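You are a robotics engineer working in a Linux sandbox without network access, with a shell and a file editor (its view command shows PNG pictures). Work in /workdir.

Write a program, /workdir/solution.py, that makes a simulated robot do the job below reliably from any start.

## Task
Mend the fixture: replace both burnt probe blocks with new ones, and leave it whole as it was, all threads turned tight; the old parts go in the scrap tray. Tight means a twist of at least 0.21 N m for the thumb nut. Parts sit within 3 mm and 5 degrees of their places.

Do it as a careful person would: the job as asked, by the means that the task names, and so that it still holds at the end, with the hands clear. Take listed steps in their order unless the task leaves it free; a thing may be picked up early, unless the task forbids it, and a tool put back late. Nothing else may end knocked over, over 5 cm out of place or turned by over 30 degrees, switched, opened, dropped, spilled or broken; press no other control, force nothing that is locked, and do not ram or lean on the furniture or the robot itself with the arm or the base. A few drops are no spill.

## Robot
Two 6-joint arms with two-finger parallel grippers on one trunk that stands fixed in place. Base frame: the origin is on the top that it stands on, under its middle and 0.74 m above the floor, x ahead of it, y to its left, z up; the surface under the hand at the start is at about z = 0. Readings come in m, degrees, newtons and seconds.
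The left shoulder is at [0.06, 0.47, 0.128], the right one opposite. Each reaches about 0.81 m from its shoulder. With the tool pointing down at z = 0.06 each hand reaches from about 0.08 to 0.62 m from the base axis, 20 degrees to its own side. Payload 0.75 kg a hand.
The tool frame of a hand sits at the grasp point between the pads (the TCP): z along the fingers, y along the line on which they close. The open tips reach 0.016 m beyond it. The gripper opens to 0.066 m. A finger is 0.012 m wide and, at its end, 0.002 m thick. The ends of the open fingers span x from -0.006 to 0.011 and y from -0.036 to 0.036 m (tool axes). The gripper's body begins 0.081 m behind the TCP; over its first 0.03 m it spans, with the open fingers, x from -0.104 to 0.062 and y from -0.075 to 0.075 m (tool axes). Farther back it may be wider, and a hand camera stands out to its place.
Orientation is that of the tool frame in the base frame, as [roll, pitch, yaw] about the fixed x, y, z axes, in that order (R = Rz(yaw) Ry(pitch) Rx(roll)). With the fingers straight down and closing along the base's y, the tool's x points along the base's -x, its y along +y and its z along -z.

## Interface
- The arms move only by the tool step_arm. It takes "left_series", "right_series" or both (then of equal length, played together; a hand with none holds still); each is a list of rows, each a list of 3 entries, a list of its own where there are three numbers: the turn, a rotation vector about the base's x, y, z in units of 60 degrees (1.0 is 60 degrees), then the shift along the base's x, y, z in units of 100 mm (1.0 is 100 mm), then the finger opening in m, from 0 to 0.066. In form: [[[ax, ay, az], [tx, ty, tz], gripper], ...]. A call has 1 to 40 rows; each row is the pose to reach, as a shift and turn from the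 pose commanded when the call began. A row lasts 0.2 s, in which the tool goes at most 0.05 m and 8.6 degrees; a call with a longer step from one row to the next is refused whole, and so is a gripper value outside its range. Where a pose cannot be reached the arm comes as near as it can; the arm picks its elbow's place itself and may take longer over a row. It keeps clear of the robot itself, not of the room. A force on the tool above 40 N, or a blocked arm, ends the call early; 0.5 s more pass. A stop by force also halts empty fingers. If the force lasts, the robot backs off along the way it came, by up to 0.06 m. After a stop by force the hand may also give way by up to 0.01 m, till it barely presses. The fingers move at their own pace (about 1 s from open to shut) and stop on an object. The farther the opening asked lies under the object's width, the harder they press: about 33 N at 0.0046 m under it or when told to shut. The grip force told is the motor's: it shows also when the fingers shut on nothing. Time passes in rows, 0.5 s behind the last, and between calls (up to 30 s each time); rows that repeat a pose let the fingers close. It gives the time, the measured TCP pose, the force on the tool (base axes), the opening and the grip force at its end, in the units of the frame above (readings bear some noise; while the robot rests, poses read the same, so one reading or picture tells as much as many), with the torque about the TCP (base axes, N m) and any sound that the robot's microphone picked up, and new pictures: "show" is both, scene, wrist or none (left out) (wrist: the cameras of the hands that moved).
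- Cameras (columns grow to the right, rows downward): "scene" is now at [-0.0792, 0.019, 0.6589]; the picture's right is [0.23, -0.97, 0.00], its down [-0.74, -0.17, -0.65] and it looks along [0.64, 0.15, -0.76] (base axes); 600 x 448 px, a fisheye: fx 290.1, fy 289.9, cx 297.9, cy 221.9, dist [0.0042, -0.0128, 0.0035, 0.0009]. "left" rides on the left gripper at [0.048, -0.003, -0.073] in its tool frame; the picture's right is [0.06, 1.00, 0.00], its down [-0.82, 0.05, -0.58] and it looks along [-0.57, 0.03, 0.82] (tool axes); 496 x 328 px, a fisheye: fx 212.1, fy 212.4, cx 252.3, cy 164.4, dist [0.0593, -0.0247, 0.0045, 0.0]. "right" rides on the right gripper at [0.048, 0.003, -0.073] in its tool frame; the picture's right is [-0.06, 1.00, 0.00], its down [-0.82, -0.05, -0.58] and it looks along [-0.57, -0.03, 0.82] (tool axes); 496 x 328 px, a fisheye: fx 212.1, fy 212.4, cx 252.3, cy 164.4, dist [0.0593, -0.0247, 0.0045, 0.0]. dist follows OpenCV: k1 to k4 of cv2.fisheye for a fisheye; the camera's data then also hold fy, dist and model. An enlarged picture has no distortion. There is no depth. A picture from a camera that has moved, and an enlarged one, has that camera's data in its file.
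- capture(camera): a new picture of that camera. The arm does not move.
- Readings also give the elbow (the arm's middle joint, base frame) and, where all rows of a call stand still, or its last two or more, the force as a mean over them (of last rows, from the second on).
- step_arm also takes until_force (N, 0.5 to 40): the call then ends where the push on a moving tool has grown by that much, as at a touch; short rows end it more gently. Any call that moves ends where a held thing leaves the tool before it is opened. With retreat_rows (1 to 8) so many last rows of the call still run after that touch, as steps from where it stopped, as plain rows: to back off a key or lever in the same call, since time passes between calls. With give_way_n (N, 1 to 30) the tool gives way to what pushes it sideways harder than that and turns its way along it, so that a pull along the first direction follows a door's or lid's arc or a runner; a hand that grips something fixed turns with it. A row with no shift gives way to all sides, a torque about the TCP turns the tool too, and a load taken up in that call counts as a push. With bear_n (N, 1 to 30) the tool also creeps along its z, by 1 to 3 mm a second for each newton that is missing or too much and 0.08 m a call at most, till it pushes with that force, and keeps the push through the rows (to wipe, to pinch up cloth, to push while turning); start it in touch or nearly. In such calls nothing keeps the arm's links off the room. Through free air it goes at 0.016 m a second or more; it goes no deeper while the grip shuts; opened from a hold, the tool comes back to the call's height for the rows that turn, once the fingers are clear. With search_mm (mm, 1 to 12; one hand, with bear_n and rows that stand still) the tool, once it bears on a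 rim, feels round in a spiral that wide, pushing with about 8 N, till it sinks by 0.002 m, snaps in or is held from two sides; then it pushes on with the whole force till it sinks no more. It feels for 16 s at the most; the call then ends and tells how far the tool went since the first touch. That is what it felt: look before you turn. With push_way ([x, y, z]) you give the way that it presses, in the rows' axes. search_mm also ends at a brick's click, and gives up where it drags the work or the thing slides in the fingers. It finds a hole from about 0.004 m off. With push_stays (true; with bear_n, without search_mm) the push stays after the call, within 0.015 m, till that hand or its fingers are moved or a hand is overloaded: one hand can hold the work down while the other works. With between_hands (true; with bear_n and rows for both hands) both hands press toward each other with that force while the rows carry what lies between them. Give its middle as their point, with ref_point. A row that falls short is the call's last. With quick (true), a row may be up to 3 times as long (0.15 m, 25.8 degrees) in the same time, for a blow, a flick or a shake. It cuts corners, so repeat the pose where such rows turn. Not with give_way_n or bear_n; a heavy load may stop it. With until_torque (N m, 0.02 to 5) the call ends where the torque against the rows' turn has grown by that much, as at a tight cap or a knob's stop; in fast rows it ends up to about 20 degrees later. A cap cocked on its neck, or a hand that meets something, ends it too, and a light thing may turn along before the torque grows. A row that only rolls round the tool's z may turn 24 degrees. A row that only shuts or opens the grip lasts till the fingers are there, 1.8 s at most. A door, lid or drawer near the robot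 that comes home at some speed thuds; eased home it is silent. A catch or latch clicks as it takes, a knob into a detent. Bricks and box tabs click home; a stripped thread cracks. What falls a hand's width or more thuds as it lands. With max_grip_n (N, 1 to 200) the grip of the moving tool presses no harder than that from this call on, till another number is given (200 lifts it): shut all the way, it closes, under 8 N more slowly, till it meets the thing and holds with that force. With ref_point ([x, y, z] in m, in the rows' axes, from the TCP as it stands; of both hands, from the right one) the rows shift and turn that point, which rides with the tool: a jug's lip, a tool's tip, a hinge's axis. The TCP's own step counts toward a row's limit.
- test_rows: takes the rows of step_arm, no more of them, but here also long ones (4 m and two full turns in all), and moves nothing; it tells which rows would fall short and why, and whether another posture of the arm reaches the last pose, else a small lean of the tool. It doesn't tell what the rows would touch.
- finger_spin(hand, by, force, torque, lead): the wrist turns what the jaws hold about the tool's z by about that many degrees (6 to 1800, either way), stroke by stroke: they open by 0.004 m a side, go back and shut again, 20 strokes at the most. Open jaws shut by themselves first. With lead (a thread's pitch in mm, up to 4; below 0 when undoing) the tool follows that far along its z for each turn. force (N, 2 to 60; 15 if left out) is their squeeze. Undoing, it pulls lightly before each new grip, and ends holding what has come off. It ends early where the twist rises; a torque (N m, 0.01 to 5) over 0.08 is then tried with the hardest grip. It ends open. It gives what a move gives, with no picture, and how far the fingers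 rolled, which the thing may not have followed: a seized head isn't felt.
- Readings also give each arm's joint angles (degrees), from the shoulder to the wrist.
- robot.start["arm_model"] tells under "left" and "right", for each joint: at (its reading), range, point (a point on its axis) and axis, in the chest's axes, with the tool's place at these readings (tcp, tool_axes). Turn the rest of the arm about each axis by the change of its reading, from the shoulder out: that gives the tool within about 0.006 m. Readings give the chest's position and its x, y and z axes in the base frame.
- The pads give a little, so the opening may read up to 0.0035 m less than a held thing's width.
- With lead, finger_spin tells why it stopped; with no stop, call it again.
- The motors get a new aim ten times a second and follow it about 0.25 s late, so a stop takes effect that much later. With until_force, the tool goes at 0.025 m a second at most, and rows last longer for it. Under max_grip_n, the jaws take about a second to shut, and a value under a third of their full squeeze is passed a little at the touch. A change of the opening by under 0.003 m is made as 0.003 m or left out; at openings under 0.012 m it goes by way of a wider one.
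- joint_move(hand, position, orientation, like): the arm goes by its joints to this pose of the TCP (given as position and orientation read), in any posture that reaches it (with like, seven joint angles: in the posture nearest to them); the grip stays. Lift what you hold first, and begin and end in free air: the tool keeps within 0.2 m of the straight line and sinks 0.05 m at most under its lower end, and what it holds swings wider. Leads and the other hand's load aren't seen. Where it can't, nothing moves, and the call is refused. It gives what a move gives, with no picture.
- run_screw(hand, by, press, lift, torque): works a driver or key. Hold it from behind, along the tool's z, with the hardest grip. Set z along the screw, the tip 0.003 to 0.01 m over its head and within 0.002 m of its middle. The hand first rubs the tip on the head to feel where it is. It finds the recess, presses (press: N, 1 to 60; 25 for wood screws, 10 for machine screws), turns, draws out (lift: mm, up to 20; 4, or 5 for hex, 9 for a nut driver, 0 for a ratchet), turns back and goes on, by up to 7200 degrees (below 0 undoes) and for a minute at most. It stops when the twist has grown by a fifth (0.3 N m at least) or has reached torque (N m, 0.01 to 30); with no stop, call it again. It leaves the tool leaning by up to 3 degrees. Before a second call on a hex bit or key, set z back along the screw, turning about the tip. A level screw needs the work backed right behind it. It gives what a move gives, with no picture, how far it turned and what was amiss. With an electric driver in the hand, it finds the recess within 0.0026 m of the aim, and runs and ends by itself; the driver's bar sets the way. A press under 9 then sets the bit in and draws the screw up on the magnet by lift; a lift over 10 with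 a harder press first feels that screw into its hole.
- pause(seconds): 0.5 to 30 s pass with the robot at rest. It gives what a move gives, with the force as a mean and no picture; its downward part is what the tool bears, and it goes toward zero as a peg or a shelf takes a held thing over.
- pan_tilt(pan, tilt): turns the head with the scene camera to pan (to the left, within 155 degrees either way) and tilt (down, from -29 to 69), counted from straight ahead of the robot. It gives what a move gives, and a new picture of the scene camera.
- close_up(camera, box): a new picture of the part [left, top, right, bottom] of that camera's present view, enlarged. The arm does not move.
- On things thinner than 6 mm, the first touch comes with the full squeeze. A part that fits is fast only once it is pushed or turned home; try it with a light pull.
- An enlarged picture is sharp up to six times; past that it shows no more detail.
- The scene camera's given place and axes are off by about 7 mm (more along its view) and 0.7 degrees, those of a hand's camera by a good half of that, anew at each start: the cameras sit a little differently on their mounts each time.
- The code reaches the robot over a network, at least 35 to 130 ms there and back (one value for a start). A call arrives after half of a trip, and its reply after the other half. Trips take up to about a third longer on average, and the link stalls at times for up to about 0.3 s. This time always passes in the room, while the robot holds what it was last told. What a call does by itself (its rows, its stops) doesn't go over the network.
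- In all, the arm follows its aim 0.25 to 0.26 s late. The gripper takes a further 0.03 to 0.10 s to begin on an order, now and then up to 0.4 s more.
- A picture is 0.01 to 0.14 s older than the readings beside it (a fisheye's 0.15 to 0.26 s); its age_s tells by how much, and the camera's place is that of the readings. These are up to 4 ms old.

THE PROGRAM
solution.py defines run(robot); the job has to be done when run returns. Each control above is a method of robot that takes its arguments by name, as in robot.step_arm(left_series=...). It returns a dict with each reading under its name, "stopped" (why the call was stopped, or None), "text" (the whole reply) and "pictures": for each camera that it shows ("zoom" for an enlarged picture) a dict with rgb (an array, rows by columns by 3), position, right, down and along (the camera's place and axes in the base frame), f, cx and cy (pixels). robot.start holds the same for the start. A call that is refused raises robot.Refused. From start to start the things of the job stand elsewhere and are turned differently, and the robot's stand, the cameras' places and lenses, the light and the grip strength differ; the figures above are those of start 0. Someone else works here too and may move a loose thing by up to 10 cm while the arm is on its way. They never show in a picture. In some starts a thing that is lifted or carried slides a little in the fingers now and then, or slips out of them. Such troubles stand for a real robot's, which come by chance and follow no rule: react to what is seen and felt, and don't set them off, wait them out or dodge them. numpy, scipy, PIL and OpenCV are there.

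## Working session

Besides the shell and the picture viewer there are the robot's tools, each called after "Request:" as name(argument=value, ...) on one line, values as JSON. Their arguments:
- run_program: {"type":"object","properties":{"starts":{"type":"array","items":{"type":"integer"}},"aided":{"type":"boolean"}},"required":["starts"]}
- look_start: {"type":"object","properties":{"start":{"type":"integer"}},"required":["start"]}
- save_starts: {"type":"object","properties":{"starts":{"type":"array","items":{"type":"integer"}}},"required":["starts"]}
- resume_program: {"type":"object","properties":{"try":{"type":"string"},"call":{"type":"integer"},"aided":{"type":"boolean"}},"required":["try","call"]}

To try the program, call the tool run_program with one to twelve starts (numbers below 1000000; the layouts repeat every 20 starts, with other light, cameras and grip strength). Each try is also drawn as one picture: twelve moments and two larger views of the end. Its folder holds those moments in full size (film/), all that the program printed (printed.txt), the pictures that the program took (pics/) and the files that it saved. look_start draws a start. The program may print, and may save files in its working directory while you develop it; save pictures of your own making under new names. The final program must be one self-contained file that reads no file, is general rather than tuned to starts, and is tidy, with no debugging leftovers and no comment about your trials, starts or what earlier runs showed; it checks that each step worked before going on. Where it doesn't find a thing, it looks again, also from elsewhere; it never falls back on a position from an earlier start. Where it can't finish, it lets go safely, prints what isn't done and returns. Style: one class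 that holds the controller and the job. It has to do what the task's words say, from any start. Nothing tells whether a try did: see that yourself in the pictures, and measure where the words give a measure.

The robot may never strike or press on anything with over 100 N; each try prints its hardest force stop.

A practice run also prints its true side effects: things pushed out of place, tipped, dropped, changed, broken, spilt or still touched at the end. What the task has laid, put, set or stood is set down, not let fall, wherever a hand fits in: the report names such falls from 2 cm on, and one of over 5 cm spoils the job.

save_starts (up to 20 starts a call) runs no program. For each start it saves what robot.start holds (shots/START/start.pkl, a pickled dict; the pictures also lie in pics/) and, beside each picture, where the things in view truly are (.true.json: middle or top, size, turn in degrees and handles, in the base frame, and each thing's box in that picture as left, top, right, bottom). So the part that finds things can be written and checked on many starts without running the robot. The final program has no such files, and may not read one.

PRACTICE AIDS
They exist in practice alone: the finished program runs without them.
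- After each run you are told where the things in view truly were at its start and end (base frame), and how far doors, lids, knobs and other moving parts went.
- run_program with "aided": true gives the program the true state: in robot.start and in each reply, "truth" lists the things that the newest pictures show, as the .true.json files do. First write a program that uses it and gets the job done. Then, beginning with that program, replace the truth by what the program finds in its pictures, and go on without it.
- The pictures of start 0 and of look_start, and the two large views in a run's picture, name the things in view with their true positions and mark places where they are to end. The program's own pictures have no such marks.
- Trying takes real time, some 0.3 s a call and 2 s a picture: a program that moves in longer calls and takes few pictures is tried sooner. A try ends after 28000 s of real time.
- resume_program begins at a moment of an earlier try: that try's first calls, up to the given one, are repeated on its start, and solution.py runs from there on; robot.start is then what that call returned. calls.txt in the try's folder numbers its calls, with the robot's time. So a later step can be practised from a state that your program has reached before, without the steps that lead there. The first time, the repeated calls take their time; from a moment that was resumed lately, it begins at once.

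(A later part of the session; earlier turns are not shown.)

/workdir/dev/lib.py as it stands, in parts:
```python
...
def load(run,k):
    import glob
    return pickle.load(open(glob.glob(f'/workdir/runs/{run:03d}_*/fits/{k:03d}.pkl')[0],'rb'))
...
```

```bash
cd /workdir && cat dev/c_job.py
```

```text
    def survey(self, gaze=GAZES[0]):
        """With both hands out of the way, map the bare mat and what is too tall for a hand to pass over."""
        for hand in SIDE:
            self.park(hand)
        view = self.scene_view(gaze)
        self.mat = cv2.medianBlur((hue_map(plan_view(view, 0), "green") > 0.4).astype(np.uint8), 5)
        if self.tall is None:
            labels = cv2.connectedComponents(1 - self.mat)[1]
            outer = np.r_[labels[0], labels[-1], labels[:, 0], labels[:, -1]]
            self.tall = np.isin(labels, outer[outer > 0]).astype(np.uint8)
        for T in patches(view, "red", 0.02, 0.01, 0.03):
            self.scrap_tray["pose"] = T
        return view

    def find_trays(self):
        for gaze in GAZES:
            for T in patches(self.survey(gaze), "blue", 0.012, 0.011, 0.025):
                if distance(T, self.fixture) > 0.1:
                    self.block_tray = T
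            if self.block_tray is not None and self.scrap_tray["pose"] is not None:
                return
        raise Trouble("a tray isn't in sight")

    def free_spot(self, part, hands):
        """A pose on the bare mat, near the fixture, where these hands can handle the part."""
        taken = 1 - self.mat
        mark(taken, self.fixture, rect(0.13, 0.25))
        for other in self.parts:
            if other is not part and other["seen"]:
                mark(taken, other["pose"], rect(other["size"][0] + 0.01, other["size"][1] + 0.01))
        half = max(part["size"][1] / 2 - 0.023, 0)
        room = cv2.distanceTransform(1 - taken, cv2.DIST_L2, 5) * CELL
        room = cv2.erode(room, np.ones((1, 2 * int(half / CELL) + 1), np.uint8))
        headroom = cv2.distanceTransform(1 - self.tall, cv2.DIST_L2, 5) * CELL
        radii = [norm(MAP - self.hands[hand]["points"][0, :2], axis=2) for hand in hands]
        far, near = np.max(radii, 0), np.min(radii, 0)
        cost = (norm(MAP - self.fixture[:2, 3], axis=2) + 6 * np.maximum(0.06 - room, 0)
                + 4 * np.maximum(0.14 - headroom, 0) + 3 * np.maximum(far - 0.5, 0) + 3 * np.maximum(0.27 - near, 0))
        if len(hands) == 1:  # the middle strip is kept for what goes from hand to hand
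            cost += 0.15 * (abs(MAP[..., 1]) < 0.09 + half)
        cost[(room < 0.042) | (headroom < 0.1) | (far > REACH) | (near < 0.2)] = np.inf
        if np.isinf(cost.min()):
            raise Trouble(f"there is no room for the {part['kind']}")
        return shift(*MAP[np.unravel_index(cost.argmin(), cost.shape)])

    def sight_held(self, hand, view):
        """Measure how the held part sits in the fingers."""
        arm, tool = self.hands[hand], self.tool(hand)
        solids, prior = arm["part"]["solids"], tool @ arm["grasp"]
        sights = [(dict(view, screens=view["fingers"]), solids)]
        sigma = spread([0.6, 3, 2], [4, 0.7, 8 if arm["part"]["kind"] == "nut" else 2])
        T, share, _ = fit(sights, prior, sigma, step=0.002)
        if share < 0.7:
            pivot = tool @ shift(0.0037, 0, TIP)
            slides = twists(grid(span(0.012, 0.002), [0], span(0.009, 0.003), [0], np.radians(span(24, 4)), [0]))
            candidates = pivot @ slides @ inv(pivot) @ prior
            best = candidates[outline_scores(*sights[0], prior, candidates).argmax()]
            T, share = max((T, share), fit(sights, best, sigma, step=0.002)[:2], key=lambda f: f[1])
        if share >= 0.55:
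            arm["grasp"] = inv(tool) @ T
            view.update(self.from_hand(hand, view))

    def sight_seated(self, view, part):
        """Whether a part is at its place on the fixture; notes how far it stands above its seat."""
        seat, solids = self.seat(part), part["solids"]
        view = dict(view, screens=view["screens"] + placed(BASE[1:2] + self.stack(part), self.fixture))
        turns = np.radians(span(12, 6)) if part["kind"] == "nut" else [0]
        candidates = seat @ twists(grid([0], [0], np.arange(0, part["entry"] - part["seat"], 0.001), [0], [0], turns))
        best = candidates[outline_scores(view, solids, seat, candidates, 1.5).argmax()]
        T, share, _ = fit([(view, solids)], best, spread([0.7, 0.7, 3], [2, 0.7, 3]), reach=8, step=0.002)
        if share < 0.55 or distance(T, seat) > 0.003:
            return False
        part.update(fitted=True, raised=max(T[2, 3] - seat[2, 3], 0), seen=False)
        return True

    def sight_loose(self, view, part, guess, wide=True):
        """The pose of a thing that stands near a guessed pose, or None."""
        solids = part["solids"]
        for reach, step, turn, blur in ((0.018, 0.003, 8, 4.0), (0.003, 0.001, 3, 1.5))[not wide:]:
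            nearby = twists(grid(span(reach, step), span(reach, step), [0], [0], [0], np.radians(span(3 * turn, turn))))
            guess = guess @ nearby[outline_scores(view, solids, guess, guess @ nearby, blur).argmax()]
        T, share, _ = fit([(view, solids)], guess, spread([4, 4, 4], [1.2, 1.2, 8]), reach=8, step=0.002)
        return T if share > 0.68 else None

    def blobs(self, view, part, near):
        """Where the colour of a thing shows in a patch of about its size, the nearest first."""
        area = part["size"][0] * part["size"][1]
        found = patches(view, part["hue"], near[2, 3] + 0.7 * part["size"][2], 0.4 * area, 2 * area + 0.001)
        return sorted((at_height(T, near[2, 3]) for T in found), key=lambda T: distance(T, near))

    def search_view(self, view, part, near):
        """Look for a loose thing where it was, then wherever its colour shows; notes its pose."""
        turns = (0,) if part["kind"] == "nut" else (90, 0) if part["size"][0] > part["size"][1] else (0, 90)
        others = [self.where(p) for p in self.parts
                  if p is not part and p["kind"] == part["kind"] and (p["seen"] or p["fitted"])]
        blobs = [T for T in self.blobs(view, part, near) if distance(T, near) < 0.16]
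        for guess in [near] * part["seen"] + [T @ spin(turn) for T in blobs[:4] for turn in turns]:
            T = self.sight_loose(view, part, guess)
            if T is not None and all(distance(T, other) > 0.02 for other in others):
                part.update(pose=T, seen=True, fitted=False)
                return True
        return False

    def look_at(self, hand, T, z=0.15):
        """A view from the hand of the surroundings of a place."""
        foot = self.hands[hand]["points"][0]
        outward = pose((foot[0], foot[1], z)) @ spin(self.bearing(hand, T))
        self.use(hand)
        self.go(hand, outward @ shift(np.clip(self.radius(hand, T) - 0.06, 0.22, 0.52)) @ DOWN)
        return self.hand_view(hand)

    def look_for(self, part):
        """Find a part anew: round its last place, then wherever the scene camera shows its colour."""
        last = self.where(part)
        for gaze in (None,) + GAZES[:3]:
            for spot in self.blobs(self.survey(gaze), part, at_height(last, 0))[:4] if gaze else [last]:
                hand = self.nearer(spot)
                if self.radius(hand, spot) > REACH + 0.03:
                    continue
                self.hands[hand]["opening"] = 0.066
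                view, levels = self.look_at(hand, spot), [0.002]
                if distance(spot, self.fixture) < 0.15 and self.sight_fixture(hand, view):
                    if self.sight_seated(view, part):
                        return
                    levels += [0.033, 0.062]
                if any(self.search_view(view, part, at_height(spot, z)) for z in levels):
                    return
        raise Trouble(f"the {part['kind']} isn't in sight")

    def find_burnt(self, blocks):
        """Tell the two burnt blocks from the good one by their dark tops."""
        tops = grid([-0.0155, -0.0135, 0.0135, 0.0155], span(0.008, 0.004), [0.018])
        for hand, z in ((self.nearer(self.fixture), 0.15), ("left", 0.17), ("right", 0.17)):
            view = self.look_at(hand, self.fixture, z)
            if self.sight_fixture(hand, view):
                light = [np.median(pixels(view["rgb"], project(view, apply(inv(view["camera"]) @ self.seat(block),
                                                                           tops))[None])) for block in blocks]
                kinds = ["burnt block" if own < 0.65 * max(light) else "block" for own in light]
                print("light", light)
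                if kinds.count("burnt block") == 2:
                    for block, kind in zip(blocks, kinds):
                        block.update(KINDS[kind], kind=kind)
                    return [block for block in blocks if block["kind"] == "burnt block"]
        raise Trouble("two burnt blocks can't be made out")

    # -- handling

    def add_part(self, kind, y, T=None):
        """Note a part that belongs at y on the fixture: one that is there, or a loose one near T."""
        self.parts.append(dict(KINDS[kind], kind=kind, place=shift(0, y, KINDS[kind]["seat"]),
                               fitted=T is None, raised=0.0, pose=T, seen=False))
        return self.parts[-1]

    def seat(self, part):
        return self.fixture @ part["place"]

    def where(self, part):
        return shift(z=part["raised"]) @ self.seat(part) if part["fitted"] else part["pose"]

    def bearing(self, hand, T):
        return np.degrees(np.arctan2(*(T[:2, 3] - self.hands[hand]["points"][0, :2])[::-1]))

    def tilt(self, hand, part, *poses):
        """How far the tool has to lean to reach a block at these poses."""
        far = max(self.radius(hand, T) for T in poses)
        return np.interp(far, [0.53, 0.61], [0, 17]) if "block" in part["kind"] else 0.0

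    def grasp_pose(self, hand, part, T, tilt=0.0):
        """The tool's pose for gripping a part at T."""
        prefer = self.bearing(hand, T) if part["kind"] == "nut" else -90 * SIDE[hand]
        turn = prefer + wrap(heading(T) + 90 - prefer, part["period"])
        tips = pose(apply(T, (0, 0, part["hold"]))) @ spin(turn) @ twist([0, 0, 0, 0, -np.radians(tilt), 0])
        return tips @ shift(0 if part["kind"] == "nut" else 0.0037, 0, TIP) @ DOWN

    def carry_pose(self, hand, T):
        """The tool's pose that brings the held part to T, or to T turned in a way that makes no odds."""
        arm = self.hands[hand]
        prefer = self.bearing(hand, T) if arm["part"]["kind"] == "nut" else -90 * SIDE[hand]
        turn = wrap(prefer - 90 - heading(T))
        return T @ spin(turn - wrap(turn, arm["part"]["period"])) @ inv(arm["grasp"])

    def holds(self, hand, part):
        return -0.006 < self.width(hand) - part["size"][0] < 0.003 and self.state[hand + "_finger_force"] > 8

    def take_hold(self, hand, part, T):
        """Shut the fingers on the part at T."""
        self.grip(hand, 0.0)
        if not self.holds(hand, part):
            raise Trouble(f"the fingers missed the {part['kind']}")
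        tool = self.tool(hand)
        grasp = inv(tool) @ T @ spin(heading(tool @ DOWN) - 90 - heading(T))
        grasp[1, 3] = 0
        self.hands[hand].update(part=part, grasp=grasp)
        part.update(fitted=False, pose=T, seen=False)

    def let_go(self, hand, part):
        """Ease off any push, open the fingers and lift them clear."""
        self.play(hand, [np.r_[0, 0, max(self.lag(hand), 0), 0, 0, 0]])
        self.hands[hand]["part"] = None
        self.grip(hand, part["opening"])
        self.play(hand, np.outer(np.arange(1, 7) / 6, [0, 0, 0.035, 0, 0, 0]))

    def lag(self, hand):
        """How far something keeps the tool above the place where it would hang."""
        return gap(self.reading(hand), self.hands[hand]["rest"])[2]

    def lower(self, hand, target):
        """Go down till what is held rests; gives how far the tool stayed above the target."""
        way = self.way_to(hand, shift(z=-0.004) @ target)
        for _ in range(4):
            self.shake(hand, way, 0.002)
            if self.lag(hand) > 0.0035:
                break
            way = np.r_[0, 0, -0.004, 0, 0, 0]
        return gap(self.tool(hand), target)[2]

    def feel(self, hand, first, turn):
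        """Press lightly and slide to and fro in four directions, till what is held drops into its place."""
        k = np.arange(1, 37)
        angle = np.radians(first + 45 * ((k - 1) // 8))
        swing = 0.003 * np.sin(k * np.pi / 4) * (k <= 32)
        path = np.zeros((36, 6))
        path[:, :3] = np.c_[swing * np.cos(angle), swing * np.sin(angle), np.full(36, self.lag(hand) - 0.005)]
        path[:, 5] = np.radians(turn) * np.sin(k * np.pi / 16) * (k <= 32)
        self.dither(hand, path, np.r_[np.full(30, 2.0), np.linspace(2, 0, 6)])

    def insert(self, hand, target):
        """Work the held part down toward the target in short steps, feeling round where it catches."""
        felt = 0
        for _ in range(12):
            left = gap(self.tool(hand), target)[2]
            if self.lag(hand) < 0.0035:
                self.shake(hand, np.r_[0, 0, self.lag(hand) - np.clip(left + 0.005, 0.005, 0.009), 0, 0, 0], 0.002, 6)
            elif left < 0.0025 or felt == 3:
                break
            else:
                self.feel(hand, 22 * felt, (0, 1.3, -1.3)[felt])
                felt += 1

    def set_down(self, hand, T):
        """Stand the held part at T."""
        arm = self.hands[hand]
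        part = arm["part"]
        self.go(hand, shift(z=0.045) @ self.carry_pose(hand, T))
        self.sight_held(hand, self.hand_view(hand))
        target = self.carry_pose(hand, T)
        self.settle(hand, shift(z=0.008) @ target, 0.003, 0.003, pace=0.008)
        if self.lower(hand, target) > 0.008:
            self.mat[mark(np.zeros_like(self.mat), T, rect(*part["size"][:2])) > 0] = 0
            raise Trouble(f"something is in the way of the {part['kind']}")
        part.update(pose=at_height(self.tool(hand) @ arm["grasp"], T[2, 3]), seen=True)
        self.let_go(hand, part)

    def pick_up(self, hand, part, goal):
        """Lift a loose part that is to go to the goal."""
        arm = self.hands[hand]
        arm["opening"] = 0.066
        tilt = self.tilt(hand, part, part["pose"], goal)
        self.go(hand, at_height(self.grasp_pose(hand, part, part["pose"], tilt), 0.11 + 0.5 * part["pose"][2, 3]))
        if not self.search_view(self.hand_view(hand), part, part["pose"]):
            raise Trouble(f"the {part['kind']} isn't where it was")
        arm["opening"] = part["opening"]
        above = shift(z=part["size"][2] - part["hold"] + 0.008) @ self.grasp_pose(hand, part, part["pose"], tilt)
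        self.go(hand, shift(z=0.015) @ above)
        self.settle(hand, above, 0.002, 0.003, pace=0.008)
        T = self.sight_loose(self.hand_view(hand), part, part["pose"], False)
        if T is None:
            raise Trouble(f"the {part['kind']} isn't where it was")
        self.settle(hand, self.grasp_pose(hand, part, T, tilt), 0.0007, 0.0012)
        self.take_hold(hand, part, T)
        self.play(hand, np.outer(np.arange(1, 9) / 8, [0, 0, 0.04, 0, 0, 0]))

    def reach_seat(self, hand, part):
        """Bring the open fingers round a part that is on the fixture."""
        G = self.grasp_pose(hand, part, self.where(part), self.tilt(hand, part, self.seat(part)))
        self.hands[hand]["opening"] = part["opening"]
        self.go(hand, at_height(G, max(0.115, G[2, 3] + 0.03)))
        self.sight_fixture(hand, self.hand_view(hand))
        self.settle(hand, shift(z=part["size"][2] - part["hold"] + 0.006) @ G, 0.0015, 0.003, pace=0.008)
        if not self.sight_fixture(hand, self.hand_view(hand)):
            raise Trouble("the fixture can't be made out")
        self.settle(hand, G, 0.0007, 0.0012)
        return G

    def take_off(self, hand, part):
        """Lift a plate or a block off the fixture."""
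        self.reach_seat(hand, part)
        self.take_hold(hand, part, self.where(part))
        self.play(hand, np.outer(np.arange(1, 17) / 16, [0, 0, part["entry"] + 0.017 - part["seat"], 0, 0, 0]))

    def put_on(self, hand, part):
        """Lower the held part into its place; it is let go only when it has got there."""
        arm = self.hands[hand]
        home = at_height(self.seat(part), part["stop"])
        above = shift(z=part["entry"] + 0.005 - part["stop"])
        self.go(hand, at_height(self.carry_pose(hand, home), TRAVEL))
        self.sight_held(hand, self.hand_view(hand))
        for _ in range(3):
            self.settle(hand, shift(z=0.004) @ above @ self.carry_pose(hand, home), 0.002, 0.003, pace=0.006)
            view = self.hand_view(hand)
            self.sight_held(hand, view)
            if "plate" not in part["kind"]:  # a plate hides the base
                self.sight_fixture(hand, view)
            self.settle(hand, above @ self.carry_pose(hand, home), 0.0005, 0.002)
            self.insert(hand, self.carry_pose(hand, home))
            self.sight_held(hand, self.hand_view(hand))
            if gap(self.tool(hand) @ arm["grasp"], home)[2] < 0.003:
                part.update(fitted=True, raised=part["stop"] - part["seat"])
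                return self.let_go(hand, part)
            self.play(hand, np.outer(np.arange(1, 11) / 10, [0, 0, self.way_to(hand, above @ self.carry_pose(hand, home))[2], 0, 0, 0]))
        raise Trouble(f"the {part['kind']} doesn't go into its place")

    def check_seat(self, hand, part, height):
        """See that a part is at its place, no higher than this."""
        view = self.hand_view(hand)
        if not (self.sight_fixture(hand, view) and self.sight_seated(view, part)):
            raise Trouble(f"the {part['kind']} isn't seen at its place")
        if part["seat"] + part["raised"] > height + 0.003:
            raise Trouble(f"the {part['kind']} stands too high")

    # -- the nuts

    def straddle(self, hand, nut, angle):
        """Put the open fingers round a nut on its stud, with the wrist at the start of a stroke."""
        G = self.reach_seat(hand, nut)
        self.learn_sag(hand, angle)
        self.settle(hand, pose(G[:3, 3]) @ spin(heading(self.tool(hand) @ DOWN)) @ DOWN, 0.0007, 0.0012)

    def roll_back(self, hand, nut, angle):
        """Open the fingers and turn them round the nut, keeping them at its height."""
        off = gap(self.grasp_pose(hand, nut, self.where(nut)), self.tool(hand))[2]
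        self.roll(hand, angle, nut["opening"], np.clip(off, -0.0015, 0.0015))

    def unscrew(self, hand, nut):
        """Turn a nut off its stud stroke by stroke; a light pull tells when it is free."""
        self.straddle(hand, nut, HIGH)
        for _ in range(14):
            self.roll_back(hand, nut, HIGH)
            self.roll(hand, LOW, 0.0, LEAD)
            if not self.holds(hand, nut):
                raise Trouble("the fingers missed the nut")
            nut["raised"] = min(nut["raised"] + LEAD, 0.008)
            if nut["raised"] > 0.007:
                before = self.tool(hand)
                self.shake(hand, np.r_[0, 0, 0.007, 0, 0, 0])
                lifted = gap(self.tool(hand), before)[2]
                if lifted > 0.004:
                    self.take_hold(hand, nut, shift(z=lifted) @ self.where(nut))
                    self.rise(hand)
                    return self.roll(hand, 0)
                self.play(hand, [np.r_[0, 0, -0.007, 0, 0, 0]])
        raise Trouble("a nut doesn't come off")

    def tighten(self, hand, nut):
        """Turn a nut on in small steps till the wrist bears the full twist; gives whether it does."""
        self.roll_back(hand, nut, LOW)
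        self.grip(hand, 0.0)
        for _ in range(24):
            self.roll(hand, self.wrist(hand) + 3)
            if not self.holds(hand, nut):
                raise Trouble("the nut slipped out of the fingers")
            twists_read = [self.state[hand + "_wrist_torque"][2]]
            while len(twists_read) < 4 and np.mean(twists_read) > TWIST - 0.04:
                twists_read.append(self.call("pause", seconds=0.5)[hand + "_wrist_torque"][2])
            print("    twist", self.wrist(hand), twists_read, self.width(hand))
            if np.mean(twists_read) > TWIST:
                return True
        return False

    # -- the steps of the job

    def fetch(self, part, goal=None):
        """Get a part into a hand that reaches the goal, by way of the mat if need be; gives that hand."""
        T = self.where(part)
        goal = T if goal is None else goal
        reach = REACH + 0.03 * ("block" in part["kind"])
        hand = min(SIDE, key=lambda h: max(self.radius(h, T), self.radius(h, goal)) + 0.002 * SIDE[h])
        if self.radius(hand, T) > reach:
            hand = self.nearer(T)
        if max(self.radius(self.nearer(P), P) for P in (T, goal)) > reach:
            raise Trouble(f"the {part['kind']} or its goal is out of reach")
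        direct = self.radius(hand, goal) <= reach
        self.use(hand)
        if not part["fitted"]:
            self.pick_up(hand, part, goal if direct else T)
        elif part["kind"] == "nut":
            self.unscrew(hand, part)
        else:
            self.take_off(hand, part)
        if direct:
            return hand
        self.set_down(hand, self.free_spot(part, SIDE))
        return self.fetch(part, goal)

    def set_aside(self, part):
        if part["fitted"] or distance(part["pose"], self.fixture) < 0.11 and part["pose"][2, 3] > 0.015:
            self.survey()
            hand = self.fetch(part)
            self.set_down(hand, self.free_spot(part, [hand]))

    def scrap(self, block):
        """Stand a burnt block in its half of the scrap tray."""
        tray = self.scrap_tray
        self.survey()
        if not self.scrapped(block):
            hand = self.fetch(block, tray["pose"])
            for z in (0.15, 0.22):
                if self.search_view(self.look_at(hand, tray["pose"], z), tray, at_height(tray["pose"], 0)):
                    break
            else:
                raise Trouble("the scrap tray isn't where it was")
            spots = [at_height(tray["pose"] @ shift(0, y), TRAY_FLOOR) for y in (-0.03, 0.03)]
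            others = [p["pose"] for p in self.parts if p is not block and p["kind"] == block["kind"] and p["seen"]]
            spot = max(spots, key=lambda T: min(distance(T, P) for P in others or [self.fixture]))
            self.set_down(hand, pose(spot[:3, 3]) @ spin(heading(spot)))
        view = self.look_at(self.nearer(tray["pose"]), tray["pose"])
        if not (self.search_view(view, tray, tray["pose"]) and self.search_view(view, block, block["pose"])
                and self.scrapped(block)):
            raise Trouble("the burnt block isn't seen in the scrap tray")

    def scrapped(self, block):
        x, y = apply(inv(self.scrap_tray["pose"]), self.where(block)[:3, 3])[:2]
        return not block["fitted"] and abs(x) < 0.045 and abs(y) < 0.06

    def put_back(self, part):
        if not part["fitted"] or part["seat"] + part["raised"] > part["stop"] + 0.003:
            self.survey()
            hand = self.fetch(part, self.seat(part))
            self.put_on(hand, part)
            self.check_seat(hand, part, part["stop"])

    def screw_down(self, nut):
        """Put a nut on its stud, run it down till it meets the plate, and tighten it."""
        self.put_back(nut)
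        hand = self.nearer(self.seat(nut))
        self.use(hand)
        self.straddle(hand, nut, LOW)
        for stroke in range(11):
            self.roll_back(hand, nut, LOW)
            push = 0.003 * (stroke == 0)
            reply = self.roll(hand, HIGH, 0.0, -LEAD - push, 22 if nut["raised"] > 0.003 else 11, until_torque=0.12)
            nut["raised"] = max(nut["raised"] - LEAD, 0)
            if reply["stopped"] and self.tighten(hand, nut):
                self.let_go(hand, nut)
                self.roll(hand, 0)
                return self.check_seat(hand, nut, nut["seat"] - 0.001)
        raise Trouble("a nut doesn't take its thread")

    def free_hands(self):
        """Draw both hands back from the work, and stand what they still hold on the mat."""
        for hand, arm in self.hands.items():
            part = arm["part"]
            if part and not self.holds(hand, part):
                part["pose"] = at_height(self.tool(hand) @ arm["grasp"], 0)
                arm["part"] = part = None
            if part:
                self.rise(hand)
                self.set_down(hand, self.free_spot(part, [hand]))
            else:
                if arm["opening"] == 0 and self.width(hand) > 0.004:
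                    self.grip(hand, min(self.width(hand) + 0.014, 0.066))
                self.rise(hand)
                self.grip(hand, 0.066)
            if abs(self.wrist(hand)) > 100:
                self.roll(hand, 0)

    def attempt(self, step, part, tries=6):
        """Do a step; after any trouble free the hands, find the part anew and do the step again."""
        for count in range(tries):
            try:
                if count:
                    self.free_hands()
                    self.look_for(part)
                return step(part)
            except Trouble as trouble:
                print(f"Trouble with the {part['kind']}: {trouble}")
        raise Trouble(f"the {part['kind']} couldn't be dealt with in {tries} tries")

    def get_ready(self):
        for hand in SIDE:
            self.park(hand)
            self.calibrate_camera(hand)
        self.find_fixture()
        self.find_trays()
        for hand in SIDE:
            self.calibrate_arm(hand)

    def mend(self):
        nuts = [self.add_part("nut", y) for y in STUDS]
        plates = [self.add_part(kind, 0) for kind in ("nest plate", "guide plate")]
        blocks = [self.add_part("block", y) for y in POCKETS]
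        for block in blocks:  # their colours aren't known yet
            block["solids"] = unseen(block["solids"])
        self.get_ready()
        for part in nuts + plates:
            self.attempt(self.set_aside, part)
        burnt = self.find_burnt(blocks)
        for block in burnt:
            self.attempt(self.scrap, block)
        for block in burnt[::-1]:
            self.attempt(self.put_back, self.add_part("block", block["place"][1, 3], at_height(self.block_tray, TRAY_FLOOR)))
        for plate in plates[::-1]:
            self.attempt(self.put_back, plate)
        for nut in nuts:
            self.attempt(self.screw_down, nut)
        for hand in SIDE:
            self.park(hand)
```

```bash
cd /workdir && cat dev/hooks.py dev/build.py dev/full.py dev/lib.py dev/mont.py dev/stat.py dev/x13.py; ls runs; nproc
```

```text
# ---- dev hooks
import pickle, time, os
np.set_printoptions(precision=2, suppress=True, linewidth=170)
LOG = []
def show(T):
    v = untwist(T) if np.ndim(T) == 2 else T
    return np.round(np.r_[v[:3] * 1000, np.degrees(v[3:])], 2)
_fit = fit
NCALL = [0, 0]
def fit(sights, prior, sigma, start=None, reach=12, step=0.003):
    T, share, info = _fit(sights, prior, sigma, start, reach, step)
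    NCALL[1] += 1
    import sys
    who = sys._getframe(1).f_code.co_name
    print(f'   [{NCALL[0]}] fit#{NCALL[1]} {who} share {share:.2f} d', show(inv(prior) @ T))
    os.makedirs('fits', exist_ok=True)
    for k, (view, solids) in enumerate(sights):
        im = cv2.resize(view['rgb'], None, fx=1.5, fy=1.5, interpolation=cv2.INTER_CUBIC)
        P, uv, n, o, hues = visible_edges(view, solids, T, step)
        if len(P):
            d, sc = seek_edges(view, uv, n, o, hues, 2.5)
            for p, dd, s in zip(uv, d, sc):
                col = (0, 255, 0) if abs(dd) < .6 and s > .08 else (255, 255, 0) if abs(dd) < 1.3 and s > .08 else (255, 0, 0)
                cv2.circle(im, tuple(int(v) for v in np.round(((p + .5) * 1.5 - .5) * 16)), 16, col, -1, cv2.LINE_AA, 4)
        cv2.imwrite(f'fits/{NCALL[1]:03d}_{k}.jpg', im[..., ::-1])
    pickle.dump((sights, prior, sigma, start, reach, step), open(f'fits/{NCALL[1]:03d}.pkl', 'wb'))
    return T, share, info
_call = FixtureRepair.call
def call(self, control, **k):
    r = _call(self, control, **k)
    NCALL[0] += 1
    self.ncall = NCALL[0]
    LOG.append((control, k, {a: b for a, b in r.items() if a != 'pictures'}))
    if r.get('stopped'): print(f'   [{NCALL[0]}] STOPPED', control, r['stopped'])
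    std = ('left_', 'right_', 'chest', 'head pan', 'time_s', 'left joints', 'right joints')
    extra = [l for l in r['text'].split('\n') if not l.startswith(std) and 'times; it has' not in l]
    if extra and control not in ('capture', 'test_rows'): print(f'   [{NCALL[0]}] {control}:', ' | '.join(extra)[:400])
    return r
FixtureRepair.call = call
_shake = FixtureRepair.shake
def _wrap_settle(f):
    def g(self, hand, target, *a, **k):
        n0 = NCALL[0]
        ok = f(self, hand, target, *a, **k)
        print(f'   [{NCALL[0]}] t={self.state["time_s"]} settle {hand} n={NCALL[0]-n0} ok={ok} miss', show(gap(self.tool(hand), target)))
        return ok
    return g
FixtureRepair.settle = _wrap_settle(FixtureRepair.settle)
def dump(job):
    pickle.dump(LOG, open('log.pkl', 'wb'))
    pickle.dump({k: v for k, v in job.__dict__.items() if k != 'robot'}, open('job.pkl', 'wb'))
def restore(robot, path, base=None):
    job = FixtureRepair.__new__(FixtureRepair)
    job.__dict__.update(pickle.load(open('/workdir/runs/' + path, 'rb')))
    job.robot = robot
    NCALL[0] = getattr(job, 'ncall', 0) if base is None else base
    for p in job.parts:
        if p['solids'][0]['hue']: p.update(KINDS[p['kind']])
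    job.state = dict(robot.start) if 'left_position' in robot.start else job.state
    return job

def tell(j,h,tag=''):
    r=j.state
    print(f'  [{NCALL[0]}]',tag,'t',r['time_s'],'q',r[h+'_joint angles'],'w',j.width(h),'F',r[h+'_finger_force'],r[h+'_wrist_force'],r[h+'_wrist_torque'],'lag',show(gap(j.reading(h),j.hands[h]['rest'])))

def checkpoint(j, tag=''):
    os.makedirs('ck', exist_ok=True)
    pickle.dump({k: v for k, v in j.__dict__.items() if k != 'robot'}, open(f'ck/{NCALL[0]}.pkl', 'wb'))
    print(f'== [{NCALL[0]}] t={j.state["time_s"]} {tag}')
def _ck(name):
    f = getattr(FixtureRepair, name, None)
    if f is None: return
    def g(self, *a, **k):
        r = f(self, *a, **k)
        checkpoint(self, f'{name} {[x["kind"] if isinstance(x, dict) else x for x in a if isinstance(x, (str, dict))]} -> {r if np.ndim(r) == 0 else ""}')
        return r
    setattr(FixtureRepair, name, g)
for _n in ('unscrew', 'set_down', 'take_off', 'get_ready', 'pick_up', 'put_on', 'straddle', 'set_aside', 'scrap', 'put_back', 'screw_down', 'look_for', 'free_hands', 'find_burnt'): _ck(_n)
def _after(name, say):
    f = getattr(FixtureRepair, name)
    def g(self, *a, **k):
        r = f(self, *a, **k)
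        print(f'   [{NCALL[0]}] {name}', say(self, r, *a))
        return r
    setattr(FixtureRepair, name, g)
def _inhand(j, h):
    a = j.hands[h]
    return show(inv(inv(j.grasp_pose(h, a['part'], spin(-90 * SIDE[h] - 90))) @ spin(-90 * SIDE[h] - 90)) @ a['grasp']) if a['part']['kind'] != 'nut' else show(a['grasp'])
_after('sight_held', lambda j, r, h, v: _inhand(j, h))
_after('sight_seated', lambda j, r, v, p: f"{p['kind']} {r} raised {p['raised'] * 1000:.1f}")
_after('free_spot', lambda j, r, p, h: show(r)[:2])
_after('lower', lambda j, r, h, t: f'{r * 1000:.1f} lag {j.lag(h) * 1000:.1f}')
_after('feel', lambda j, r, h, *a: f'z {j.tool(h)[2, 3] * 1000:.1f} lag {j.lag(h) * 1000:.1f}')
_after('insert', lambda j, r, h, t: f'{show(gap(j.tool(h), t))} lag {j.lag(h) * 1000:.1f}')
_after('find_fixture', lambda j, r: f'{show(j.fixture)} head {show(j.head)}')
_after('find_trays', lambda j, r: f"{show(j.block_tray)} {show(j.scrap_tray['pose'])}")
_after('calibrate_arm', lambda j, r, h: f"{h} {np.degrees(j.hands[h]['errors'][:6])} {j.hands[h]['errors'][6:] * 1000}")
_after('roll_back', lambda j, r, h, n, a: f"raised {n['raised'] * 1000:.1f} off {show(gap(j.tool(h), j.grasp_pose(h, n, j.where(n))))[:3]} lean {lean(j.tool(h)):.1f}")
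import sys
s=open('/workdir/dev/a_geom.py').read()+open('/workdir/dev/b_robot.py').read()+open('/workdir/dev/c_job.py').read()
if len(sys.argv)>1:
    s+=open('/workdir/dev/hooks.py').read()+'\n'+open('/workdir/dev/'+sys.argv[1]).read()
open('/workdir/solution.py','w').write(s)
compile(s,'solution.py','exec')
def run(robot):
    j=FixtureRepair(robot)
    try: j.mend()
    finally: dump(j)
import pickle,sys
exec(open('/workdir/dev/a_geom.py').read())
np.set_printoptions(precision=2, suppress=True, linewidth=170)
def show(T):
    v = untwist(T) if np.ndim(T) == 2 else T
    return np.round(np.r_[v[:3] * 1000, np.degrees(v[3:])], 2)
def load(run,k):
    import glob
    return pickle.load(open(glob.glob(f'/workdir/runs/{run:03d}_*/fits/{k:03d}.pkl')[0],'rb'))
def rectify(view,T,origin,u,v,ur,vr,px=0.0001,gridmm=2):
    U,V=np.meshgrid(np.arange(*ur,px),np.arange(*vr,px))
    P=np.array(origin)+U[...,None]*u+V[...,None]*v
    uv=project(view,apply(inv(view['camera'])@T,P)).astype(np.float32)
    im=cv2.remap(view['rgb'],uv[...,0],uv[...,1],cv2.INTER_CUBIC).copy()
    for a in np.arange(np.ceil(ur[0]*1000/gridmm)*gridmm,ur[1]*1000,gridmm):
        x=int((a/1000-ur[0])/px); cv2.line(im,(x,0),(x,14 if a%10==0 else 6),(255,0,0),1)
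        if a%10==0: cv2.putText(im,'%d'%a,(x+2,24),0,.4,(255,0,0))
    for a in np.arange(np.ceil(vr[0]*1000/gridmm)*gridmm,vr[1]*1000,gridmm):
        y=int((a/1000-vr[0])/px); cv2.line(im,(0,y),(14 if a%10==0 else 6,y),(255,0,0),1)
        if a%10==0: cv2.putText(im,'%d'%a,(16,y+4),0,.4,(255,0,0))
    return im
def overlay(view,solids,T,step=.002,scale=1.5):
    im=cv2.resize(view['rgb'],None,fx=scale,fy=scale,interpolation=cv2.INTER_CUBIC)
    P,uv,n,o,hues=visible_edges(view,solids,T,step)
    d,sc=seek_edges(view,uv,n,o,hues,2.5)
    for p,dd,s in zip(uv,d,sc):
        col=(0,255,0) if abs(dd)<.6 and s>.08 else (255,255,0) if abs(dd)<1.3 and s>.08 else (255,0,0)
        cv2.circle(im,tuple(int(v) for v in np.round(((p+.5)*scale-.5)*16)),16,col,-1,cv2.LINE_AA,4)
    return im
def save(ims,cols=3,name='/tmp/m.jpg'):
    h=max(i.shape[0] for i in ims); w=max(i.shape[1] for i in ims)
    M=np.zeros((h*((len(ims)+cols-1)//cols),w*min(cols,len(ims)),3),np.uint8)
    for k,i in enumerate(ims): M[k//cols*h:k//cols*h+i.shape[0],k%cols*w:k%cols*w+i.shape[1]]=i
    cv2.imwrite(name,M[...,::-1],[1,88])
import sys, numpy as np
from PIL import Image, ImageDraw
def mont(files,out,cols=3,w=600):
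    ims=[Image.open(f).convert('RGB') for f in files]
    ims=[im.resize((w,int(im.height*w/im.width)),Image.LANCZOS) for im in ims]
    rows=[ims[i:i+cols] for i in range(0,len(ims),cols)]
    H=sum(max(i.height for i in r) for r in rows)
    M=Image.new('RGB',(w*min(cols,len(ims)),H)); y=0;k=0
    for r in rows:
        for j,im in enumerate(r):
            M.paste(im,(j*w,y)); ImageDraw.Draw(M).text((j*w+3,y+3),files[k].split('/')[-1],fill=(255,255,0));k+=1
        y+=max(i.height for i in r)
    M.save(out)
if __name__=='__main__':
    mont(sys.argv[4:],sys.argv[1],int(sys.argv[2]),int(sys.argv[3]))
import sys,re,glob,numpy as np
for d in sys.argv[1:]:
  for f in sorted(glob.glob(f'/workdir/runs/{d}*/printed.txt')):
    t=open(f).read(); out=[]
    for h in ('left','right'):
        M=[(int(m[1]),m[2]=='True',np.array(m[3].split(),float)) for m in re.finditer(r'settle %s n=(\d) ok=(\w+) miss \[([^\]]*)\]'%h,t)]
        if M:
            e=np.array([m[2] for m in M])
            out.append(f'{h} N={len(M)} n={np.mean([m[0] for m in M]):.1f} bad={sum(not m[1] for m in M)} rms={np.round(np.sqrt((e[:,:3]**2).mean(0)),1)} maxxy={np.hypot(e[:,0],e[:,1]).max():.1f}')
    print(f.split('/')[-2],' | '.join(out),'feel',t.count('] feel'),'insert',t.count('] insert'))
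def run(robot):
    j=restore(robot,'024_start15/ck/224.pkl'); h='right'; arm=j.hands[h]
    rng=np.random.default_rng(1)
    j.use(h); j.go(h,shift(.28,-.01,.125)@spin(90)@DOWN)
    J=j.chain(h,j.joints(h))[1]
    for rep in range(2):
        d=np.radians([1.2,2.5,2.5,2,2,2])*[1,-1,1,1,1,1]
        j.play(h,np.outer([.5,1],J@d)); q1=j.joints(h)
        j.play(h,np.outer([.5,1],-J@d)); q2=j.joints(h)
        print('half band',np.degrees(abs(d)-abs(q1-q2))/2)
    W=np.array([.25,1,-.65,-.4,.4,.3])
    def alt(s,k=1): return np.repeat(s*(-1)**np.arange(len(s)),k)
    R={'A':(W,alt(np.r_[2,np.linspace(2.2,.4,12),0])),
       'B':(W*[1,1,1.5,1,1.4,1],alt(np.r_[2,np.linspace(2.2,.4,12),0])),
       'C':(W*[1,1.3,1.6,1,1.4,1],alt(np.r_[2,np.linspace(2.2,.3,18),0])),
       'D':(W*[1,1,1.3,1,1.2,1],alt(np.r_[np.linspace(1.5,.2,10),0],2)),
       'F':(W,alt(np.r_[2,np.linspace(2.2,.2,24),0])),
       'G':(W*[1,1,-1.3,1,1.2,1],alt(np.r_[2,np.linspace(2.2,.4,12),0])),
       }
    for name,(w,s) in R.items():
        cum=np.zeros(6); Q=[];P=[]
        for i in range(14):
            v=np.r_[rng.normal(size=3)*[.002,.002,.004],0,0,0]-cum; cum+=v
            try: j.play(h,v+np.outer(s,J@np.radians(w)))
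            except Trouble as e: print(name,e); cum-=v; break
            Q.append(np.degrees(j.joints(h)-np.linalg.solve(J,cum))); P.append((j.reading(h)[:3,3]-cum[:3])*1000)
        j.play(h,[-cum])
        if Q: print(name,'q',np.std(Q,0),'p',np.std(P,0),'mean',np.mean(P,0))
002_start0
003_start0
004_start0
004_start11
004_start17
004_start3
005_start3
006_start3
007_start17
008_start17
009_start17
010_start17
011_start17
012_start17
013_start17
014_start17
015_start17
016_start17
017_start17
018_start17
019_start17
020_start17
021_start17
022_start9
023_start9
024_start15
024_start2
024_start9
025_start15
2
```

```bash
cd /workdir && ls runs/024_start15 runs/024_start15/film; grep -n "Trouble\|^==" runs/024_start15/printed.txt | cut -c1-200 | head -80
```

```text
runs/024_start15:
calls.txt
ck
film
film.png
fits
job.pkl
log.pkl
pics
printed.txt
solution.py

runs/024_start15/film:
00_0s.png
01_62s.png
02_186s.png
03_350s.png
04_634s.png
05_805s.png
06_844s.png
07_874s.png
08_896s.png
09_905s.png
10_926s.png
11_938s.png
20:== [28] t=32.5 get_ready [] -> None
28:== [45] t=77.7 straddle ['right', 'nut'] -> None
36:== [63] t=141.0 unscrew ['right', 'nut'] -> {'stopped': None, 'text': "time_s: 141.0\nleft_position: [0.241, 0.4417, 0.2415]\nleft_orientation: [176.0, 1.5, 178.0]\nleft_wrist_force: [-0.7, 0.8, 0.
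42:== [72] t=160.7 set_down ['right'] -> None
43:== [72] t=160.7 set_aside ['nut'] -> None
51:== [90] t=209.4 straddle ['left', 'nut'] -> None
59:== [108] t=272.3 unscrew ['left', 'nut'] -> {'stopped': None, 'text': "time_s: 272.3\nleft_position: [0.278, 0.0156, 0.1333]\nleft_orientation: [175.7, -1.0, 114.4]\nleft_wrist_force: [-0.4, -0.2, 
65:== [117] t=291.7 set_down ['left'] -> None
66:== [117] t=291.7 set_aside ['nut'] -> None
73:== [130] t=322.6 take_off ['right', 'nest plate'] -> None
79:== [140] t=344.3 set_down ['right'] -> None
80:== [140] t=344.3 set_aside ['nest plate'] -> None
87:== [153] t=376.2 take_off ['right', 'guide plate'] -> None
93:== [163] t=397.8 set_down ['right'] -> None
94:== [163] t=397.8 set_aside ['guide plate'] -> None
98:== [166] t=401.8 find_burnt [] -> 
105:== [180] t=439.3 take_off ['left', 'burnt block'] -> None
111:== [192] t=464.3 set_down ['left'] -> None
114:== [195] t=468.6 scrap ['burnt block'] -> None
121:== [208] t=501.0 take_off ['left', 'burnt block'] -> None
128:== [221] t=528.8 set_down ['left'] -> None
131:== [224] t=533.0 scrap ['burnt block'] -> None
136:== [239] t=562.9 pick_up ['right', 'block'] -> None
167:== [272] t=677.1 put_on ['right', 'block'] -> None
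172:== [273] t=677.1 put_back ['block'] -> None
177:== [288] t=708.9 pick_up ['right', 'block'] -> None
189:== [306] t=752.2 put_on ['right', 'block'] -> None
194:== [307] t=752.2 put_back ['block'] -> None
199:== [322] t=783.3 pick_up ['right', 'guide plate'] -> None
202:Trouble with the guide plate: the guide plate left the fingers
203:== [326] t=790.9 free_hands [] -> None
244:Trouble with the guide plate: the guide plate isn't in sight
245:== [344] t=819.7 free_hands [] -> None
286:Trouble with the guide plate: the guide plate isn't in sight
287:== [363] t=849.8 free_hands [] -> None
328:Trouble with the guide plate: the guide plate isn't in sight
329:== [382] t=880.2 free_hands [] -> None
370:Trouble with the guide plate: the guide plate isn't in sight
371:== [401] t=910.4 free_hands [] -> None
412:Trouble with the guide plate: the guide plate isn't in sight
425:    raise Trouble(f"the {part['kind']} couldn't be dealt with in {tries} tries")
426:<run_path>.Trouble: the guide plate couldn't be dealt with in 6 tries
```

```bash
cd /workdir && grep -n "" runs/024_start15/printed.txt | sed -n '/\[31[0-9]\]/,/\[34[0-9]\]/p' | cut -c1-260 | head -60; sed -n 318,330p runs/024_start15/calls.txt | cut -c1-300
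```

```text
195:   [313] fit#83 sight_loose share 0.99 d [-0.04  0.52 -0.26 -0.74 -0.09  0.04]
196:   [318] t=775.2 settle right n=2 ok=True miss [-0.45  0.43  0.28  0.07 -0.01 -0.03]
197:   [319] fit#84 sight_loose share 0.99 d [ 0.17 -0.56  0.15 -0.07 -0.07 -0.09]
198:   [320] t=779.4 settle right n=1 ok=True miss [ 0.1   0.11 -0.32 -0.23 -0.1   0.05]
199:== [322] t=783.3 pick_up ['right', 'guide plate'] -> None
200:   [324] STOPPED step_arm stopped in row 9 (right hand): the held thing left the tool; the commanded pose is now the measured one
201:   [324] step_arm: stopped in row 9 (right hand): the held thing left the tool; the commanded pose is now the measured one
202:Trouble with the guide plate: the guide plate left the fingers
203:== [326] t=790.9 free_hands [] -> None
204:   [328] fit#85 sight_fixture share 0.96 d [-0.41 -1.25 -0.78 -0.05 -0.05 -0.1 ]
205:   [328] fit#86 sight_fixture share 0.95 d [-0.02  0.01  0.11 -0.09  0.05 -0.02]
206:   [328] fit#87 sight_seated share 0.03 d [ 0.11 -0.01  0.59 -0.05  0.04  0.54]
207:   [328] sight_seated guide plate False raised 0.0
208:   [328] fit#88 sight_loose share 0.49 d [ 0.58  0.14 -0.28 -0.27  0.01 -0.38]
209:   [328] fit#89 sight_loose share 0.07 d [-0.72 -0.91 -0.31  0.04  0.02 -2.6 ]
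210:   [328] fit#90 sight_loose share 0.54 d [-0.45  0.07 -7.03  0.5  -0.08 -0.62]
211:   [328] fit#91 sight_loose share 0.04 d [-0.57 -1.02 -0.6   0.01  0.01  1.1 ]
212:   [328] fit#92 sight_loose share 0.29 d [-0.03 -0.16 -0.44 -0.04 -0.01 -0.21]
213:   [328] fit#93 sight_loose share 0.06 d [-0.8   1.31  0.48  0.01 -0.   -2.56]
214:   [332] fit#94 sight_fixture share 0.91 d [ 0.25  2.72 -1.57  0.05 -0.02  0.38]
215:   [332] fit#95 sight_fixture share 0.91 d [ 0.15  0.14 -0.22  0.06  0.03  0.06]
216:   [332] fit#96 sight_seated share 0.08 d [-0.06  0.   -0.91  0.07 -0.03 -0.21]
217:   [332] sight_seated guide plate False raised 0.0
218:   [332] fit#97 sight_loose share 0.61 d [ 0.4   0.89 -1.03 -0.65  0.2  -0.5 ]
219:   [332] fit#98 sight_loose share 0.07 d [-0.64  0.36 -0.6  -0.01  0.04  0.5 ]
220:   [332] fit#99 sight_loose share 0.51 d [ 2.98  1.1  -5.99  0.43  0.12 -1.41]
221:   [332] fit#100 sight_loose share 0.08 d [-1.48 -1.94 -0.28  0.01 -0.01  0.37]
222:   [332] fit#101 sight_loose share 0.30 d [ 1.68 -1.83 -2.24 -0.35  0.19 -0.38]
223:   [332] fit#102 sight_loose share 0.05 d [-0.73 -0.24 -0.42 -0.02  0.01  1.17]
224:   [337] fit#103 sight_fixture share 0.91 d [-0.14  0.19  0.88  0.27 -0.11 -0.04]
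225:   [337] fit#104 sight_fixture share 0.91 d [ 0.04 -0.01 -0.02  0.05  0.02  0.02]
226:   [337] fit#105 sight_seated share 0.08 d [-0.05  0.   -0.7   0.13 -0.02 -0.39]
227:   [337] sight_seated guide plate False raised 0.0
228:   [337] fit#106 sight_loose share 0.60 d [-0.05  0.83 -1.22 -0.47  0.24 -0.23]
229:   [337] fit#107 sight_loose share 0.09 d [-0.64 -0.13 -0.49 -0.02  0.05  0.77]
230:   [337] fit#108 sight_loose share 0.51 d [ 2.27  1.22 -5.77  0.32  0.07 -0.21]
231:   [337] fit#109 sight_loose share 0.07 d [-1.87 -2.4  -0.76  0.05 -0.02 -0.18]
232:   [337] fit#110 sight_loose share 0.28 d [ 1.57 -1.47 -2.44 -0.38  0.17 -0.05]
233:   [337] fit#111 sight_loose share 0.05 d [-0.71 -0.52 -0.4  -0.02 -0.01  1.52]
234:   [342] fit#112 sight_fixture share 0.91 d [ 1.24 -0.07 -0.26  0.   -0.03 -0.19]
318 775.2 s step_arm
319 775.3 s close_up
320 779.4 s step_arm
321 781.1 s step_arm
322 783.3 s step_arm
323 785.2 s step_arm
324 788.2 s step_arm
325 789.2 s step_arm
326 790.9 s step_arm
327 792.5 s step_arm
328 792.6 s close_up
329 796.1 s step_arm
330 796.3 s capture
```

```bash
cd /workdir && python3 - <<'E'
import pickle,numpy as np
L=pickle.load(open('runs/024_start15/log.pkl','rb'))
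for i in range(319,327):
    c,k,r=L[i]
    print(i+1,c,{a:(len(b) if isinstance(b,list) else b) for a,b in k.items()}, [ (k[a][-1]) for a in k if 'series' in a], r.get('right_position'),r.get('right_grip_width'),r.get('right_finger_force'))
E
python3 dev/mont.py /tmp/m.jpg 3 600 runs/024_start15/fits/088_0.jpg runs/024_start15/fits/097_0.jpg runs/024_start15/film/11_938s.png
```

```text
320 step_arm {'right_series': 17} [[[-0.002606659342649902, 0.0027506237630414336, 0.0027014452167083464], [-0.0057296961373395905, -0.0019588695341912765, -0.14717971580784633], 0.066]] [0.0778, -0.1762, 0.0147] 0.0659 0.0
321 step_arm {'right_series': 1} [[[0.0, 0.0, 0.0], [0.0, 0.0, 0.0], 0.0]] [0.0778, -0.1759, 0.0147] 0.0491 33.2
322 step_arm {'right_series': 8} [[[0.0, 0.0, 0.0], [0.0, 0.0, 0.4], 0.0]] [0.0779, -0.1797, 0.0484] 0.0491 32.6
323 step_arm {'right_series': 6} [[[0.0, 0.0, 0.0], [0.0, 0.0, 0.8329558314735996], 0.0]] [0.0775, -0.1792, 0.1321] 0.0491 32.8
324 step_arm {'right_series': 10} [[[-0.027259160995145377, -0.0037924488218593864, -0.04910515927922003], [2.039616089775839, 1.3024025732709306, -0.11824687400376288], 0.0]] [0.248, -0.0658, 0.1241] 0.0 23.6
325 step_arm {'left_series': 1} [[[0.0, 0.0, 0.0], [0.0, 0.0, 0.0], 0.066]] [0.248, -0.0658, 0.1241] 0.0 23.5
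326 step_arm {'right_series': 1} [[[0.0, 0.0, 0.0], [0.0, 0.0, 0.0], 0.066]] [0.248, -0.0658, 0.1241] 0.0655 0.1
327 step_arm {'right_series': 5} [[[0.024541262231297257, -0.03037706160900369, -0.3946922448787917], [-0.2305983941789655, -0.5915957101039337, 0.3191042532587965], 0.066]] [0.2267, -0.1239, 0.1551] 0.0655 0.1
```

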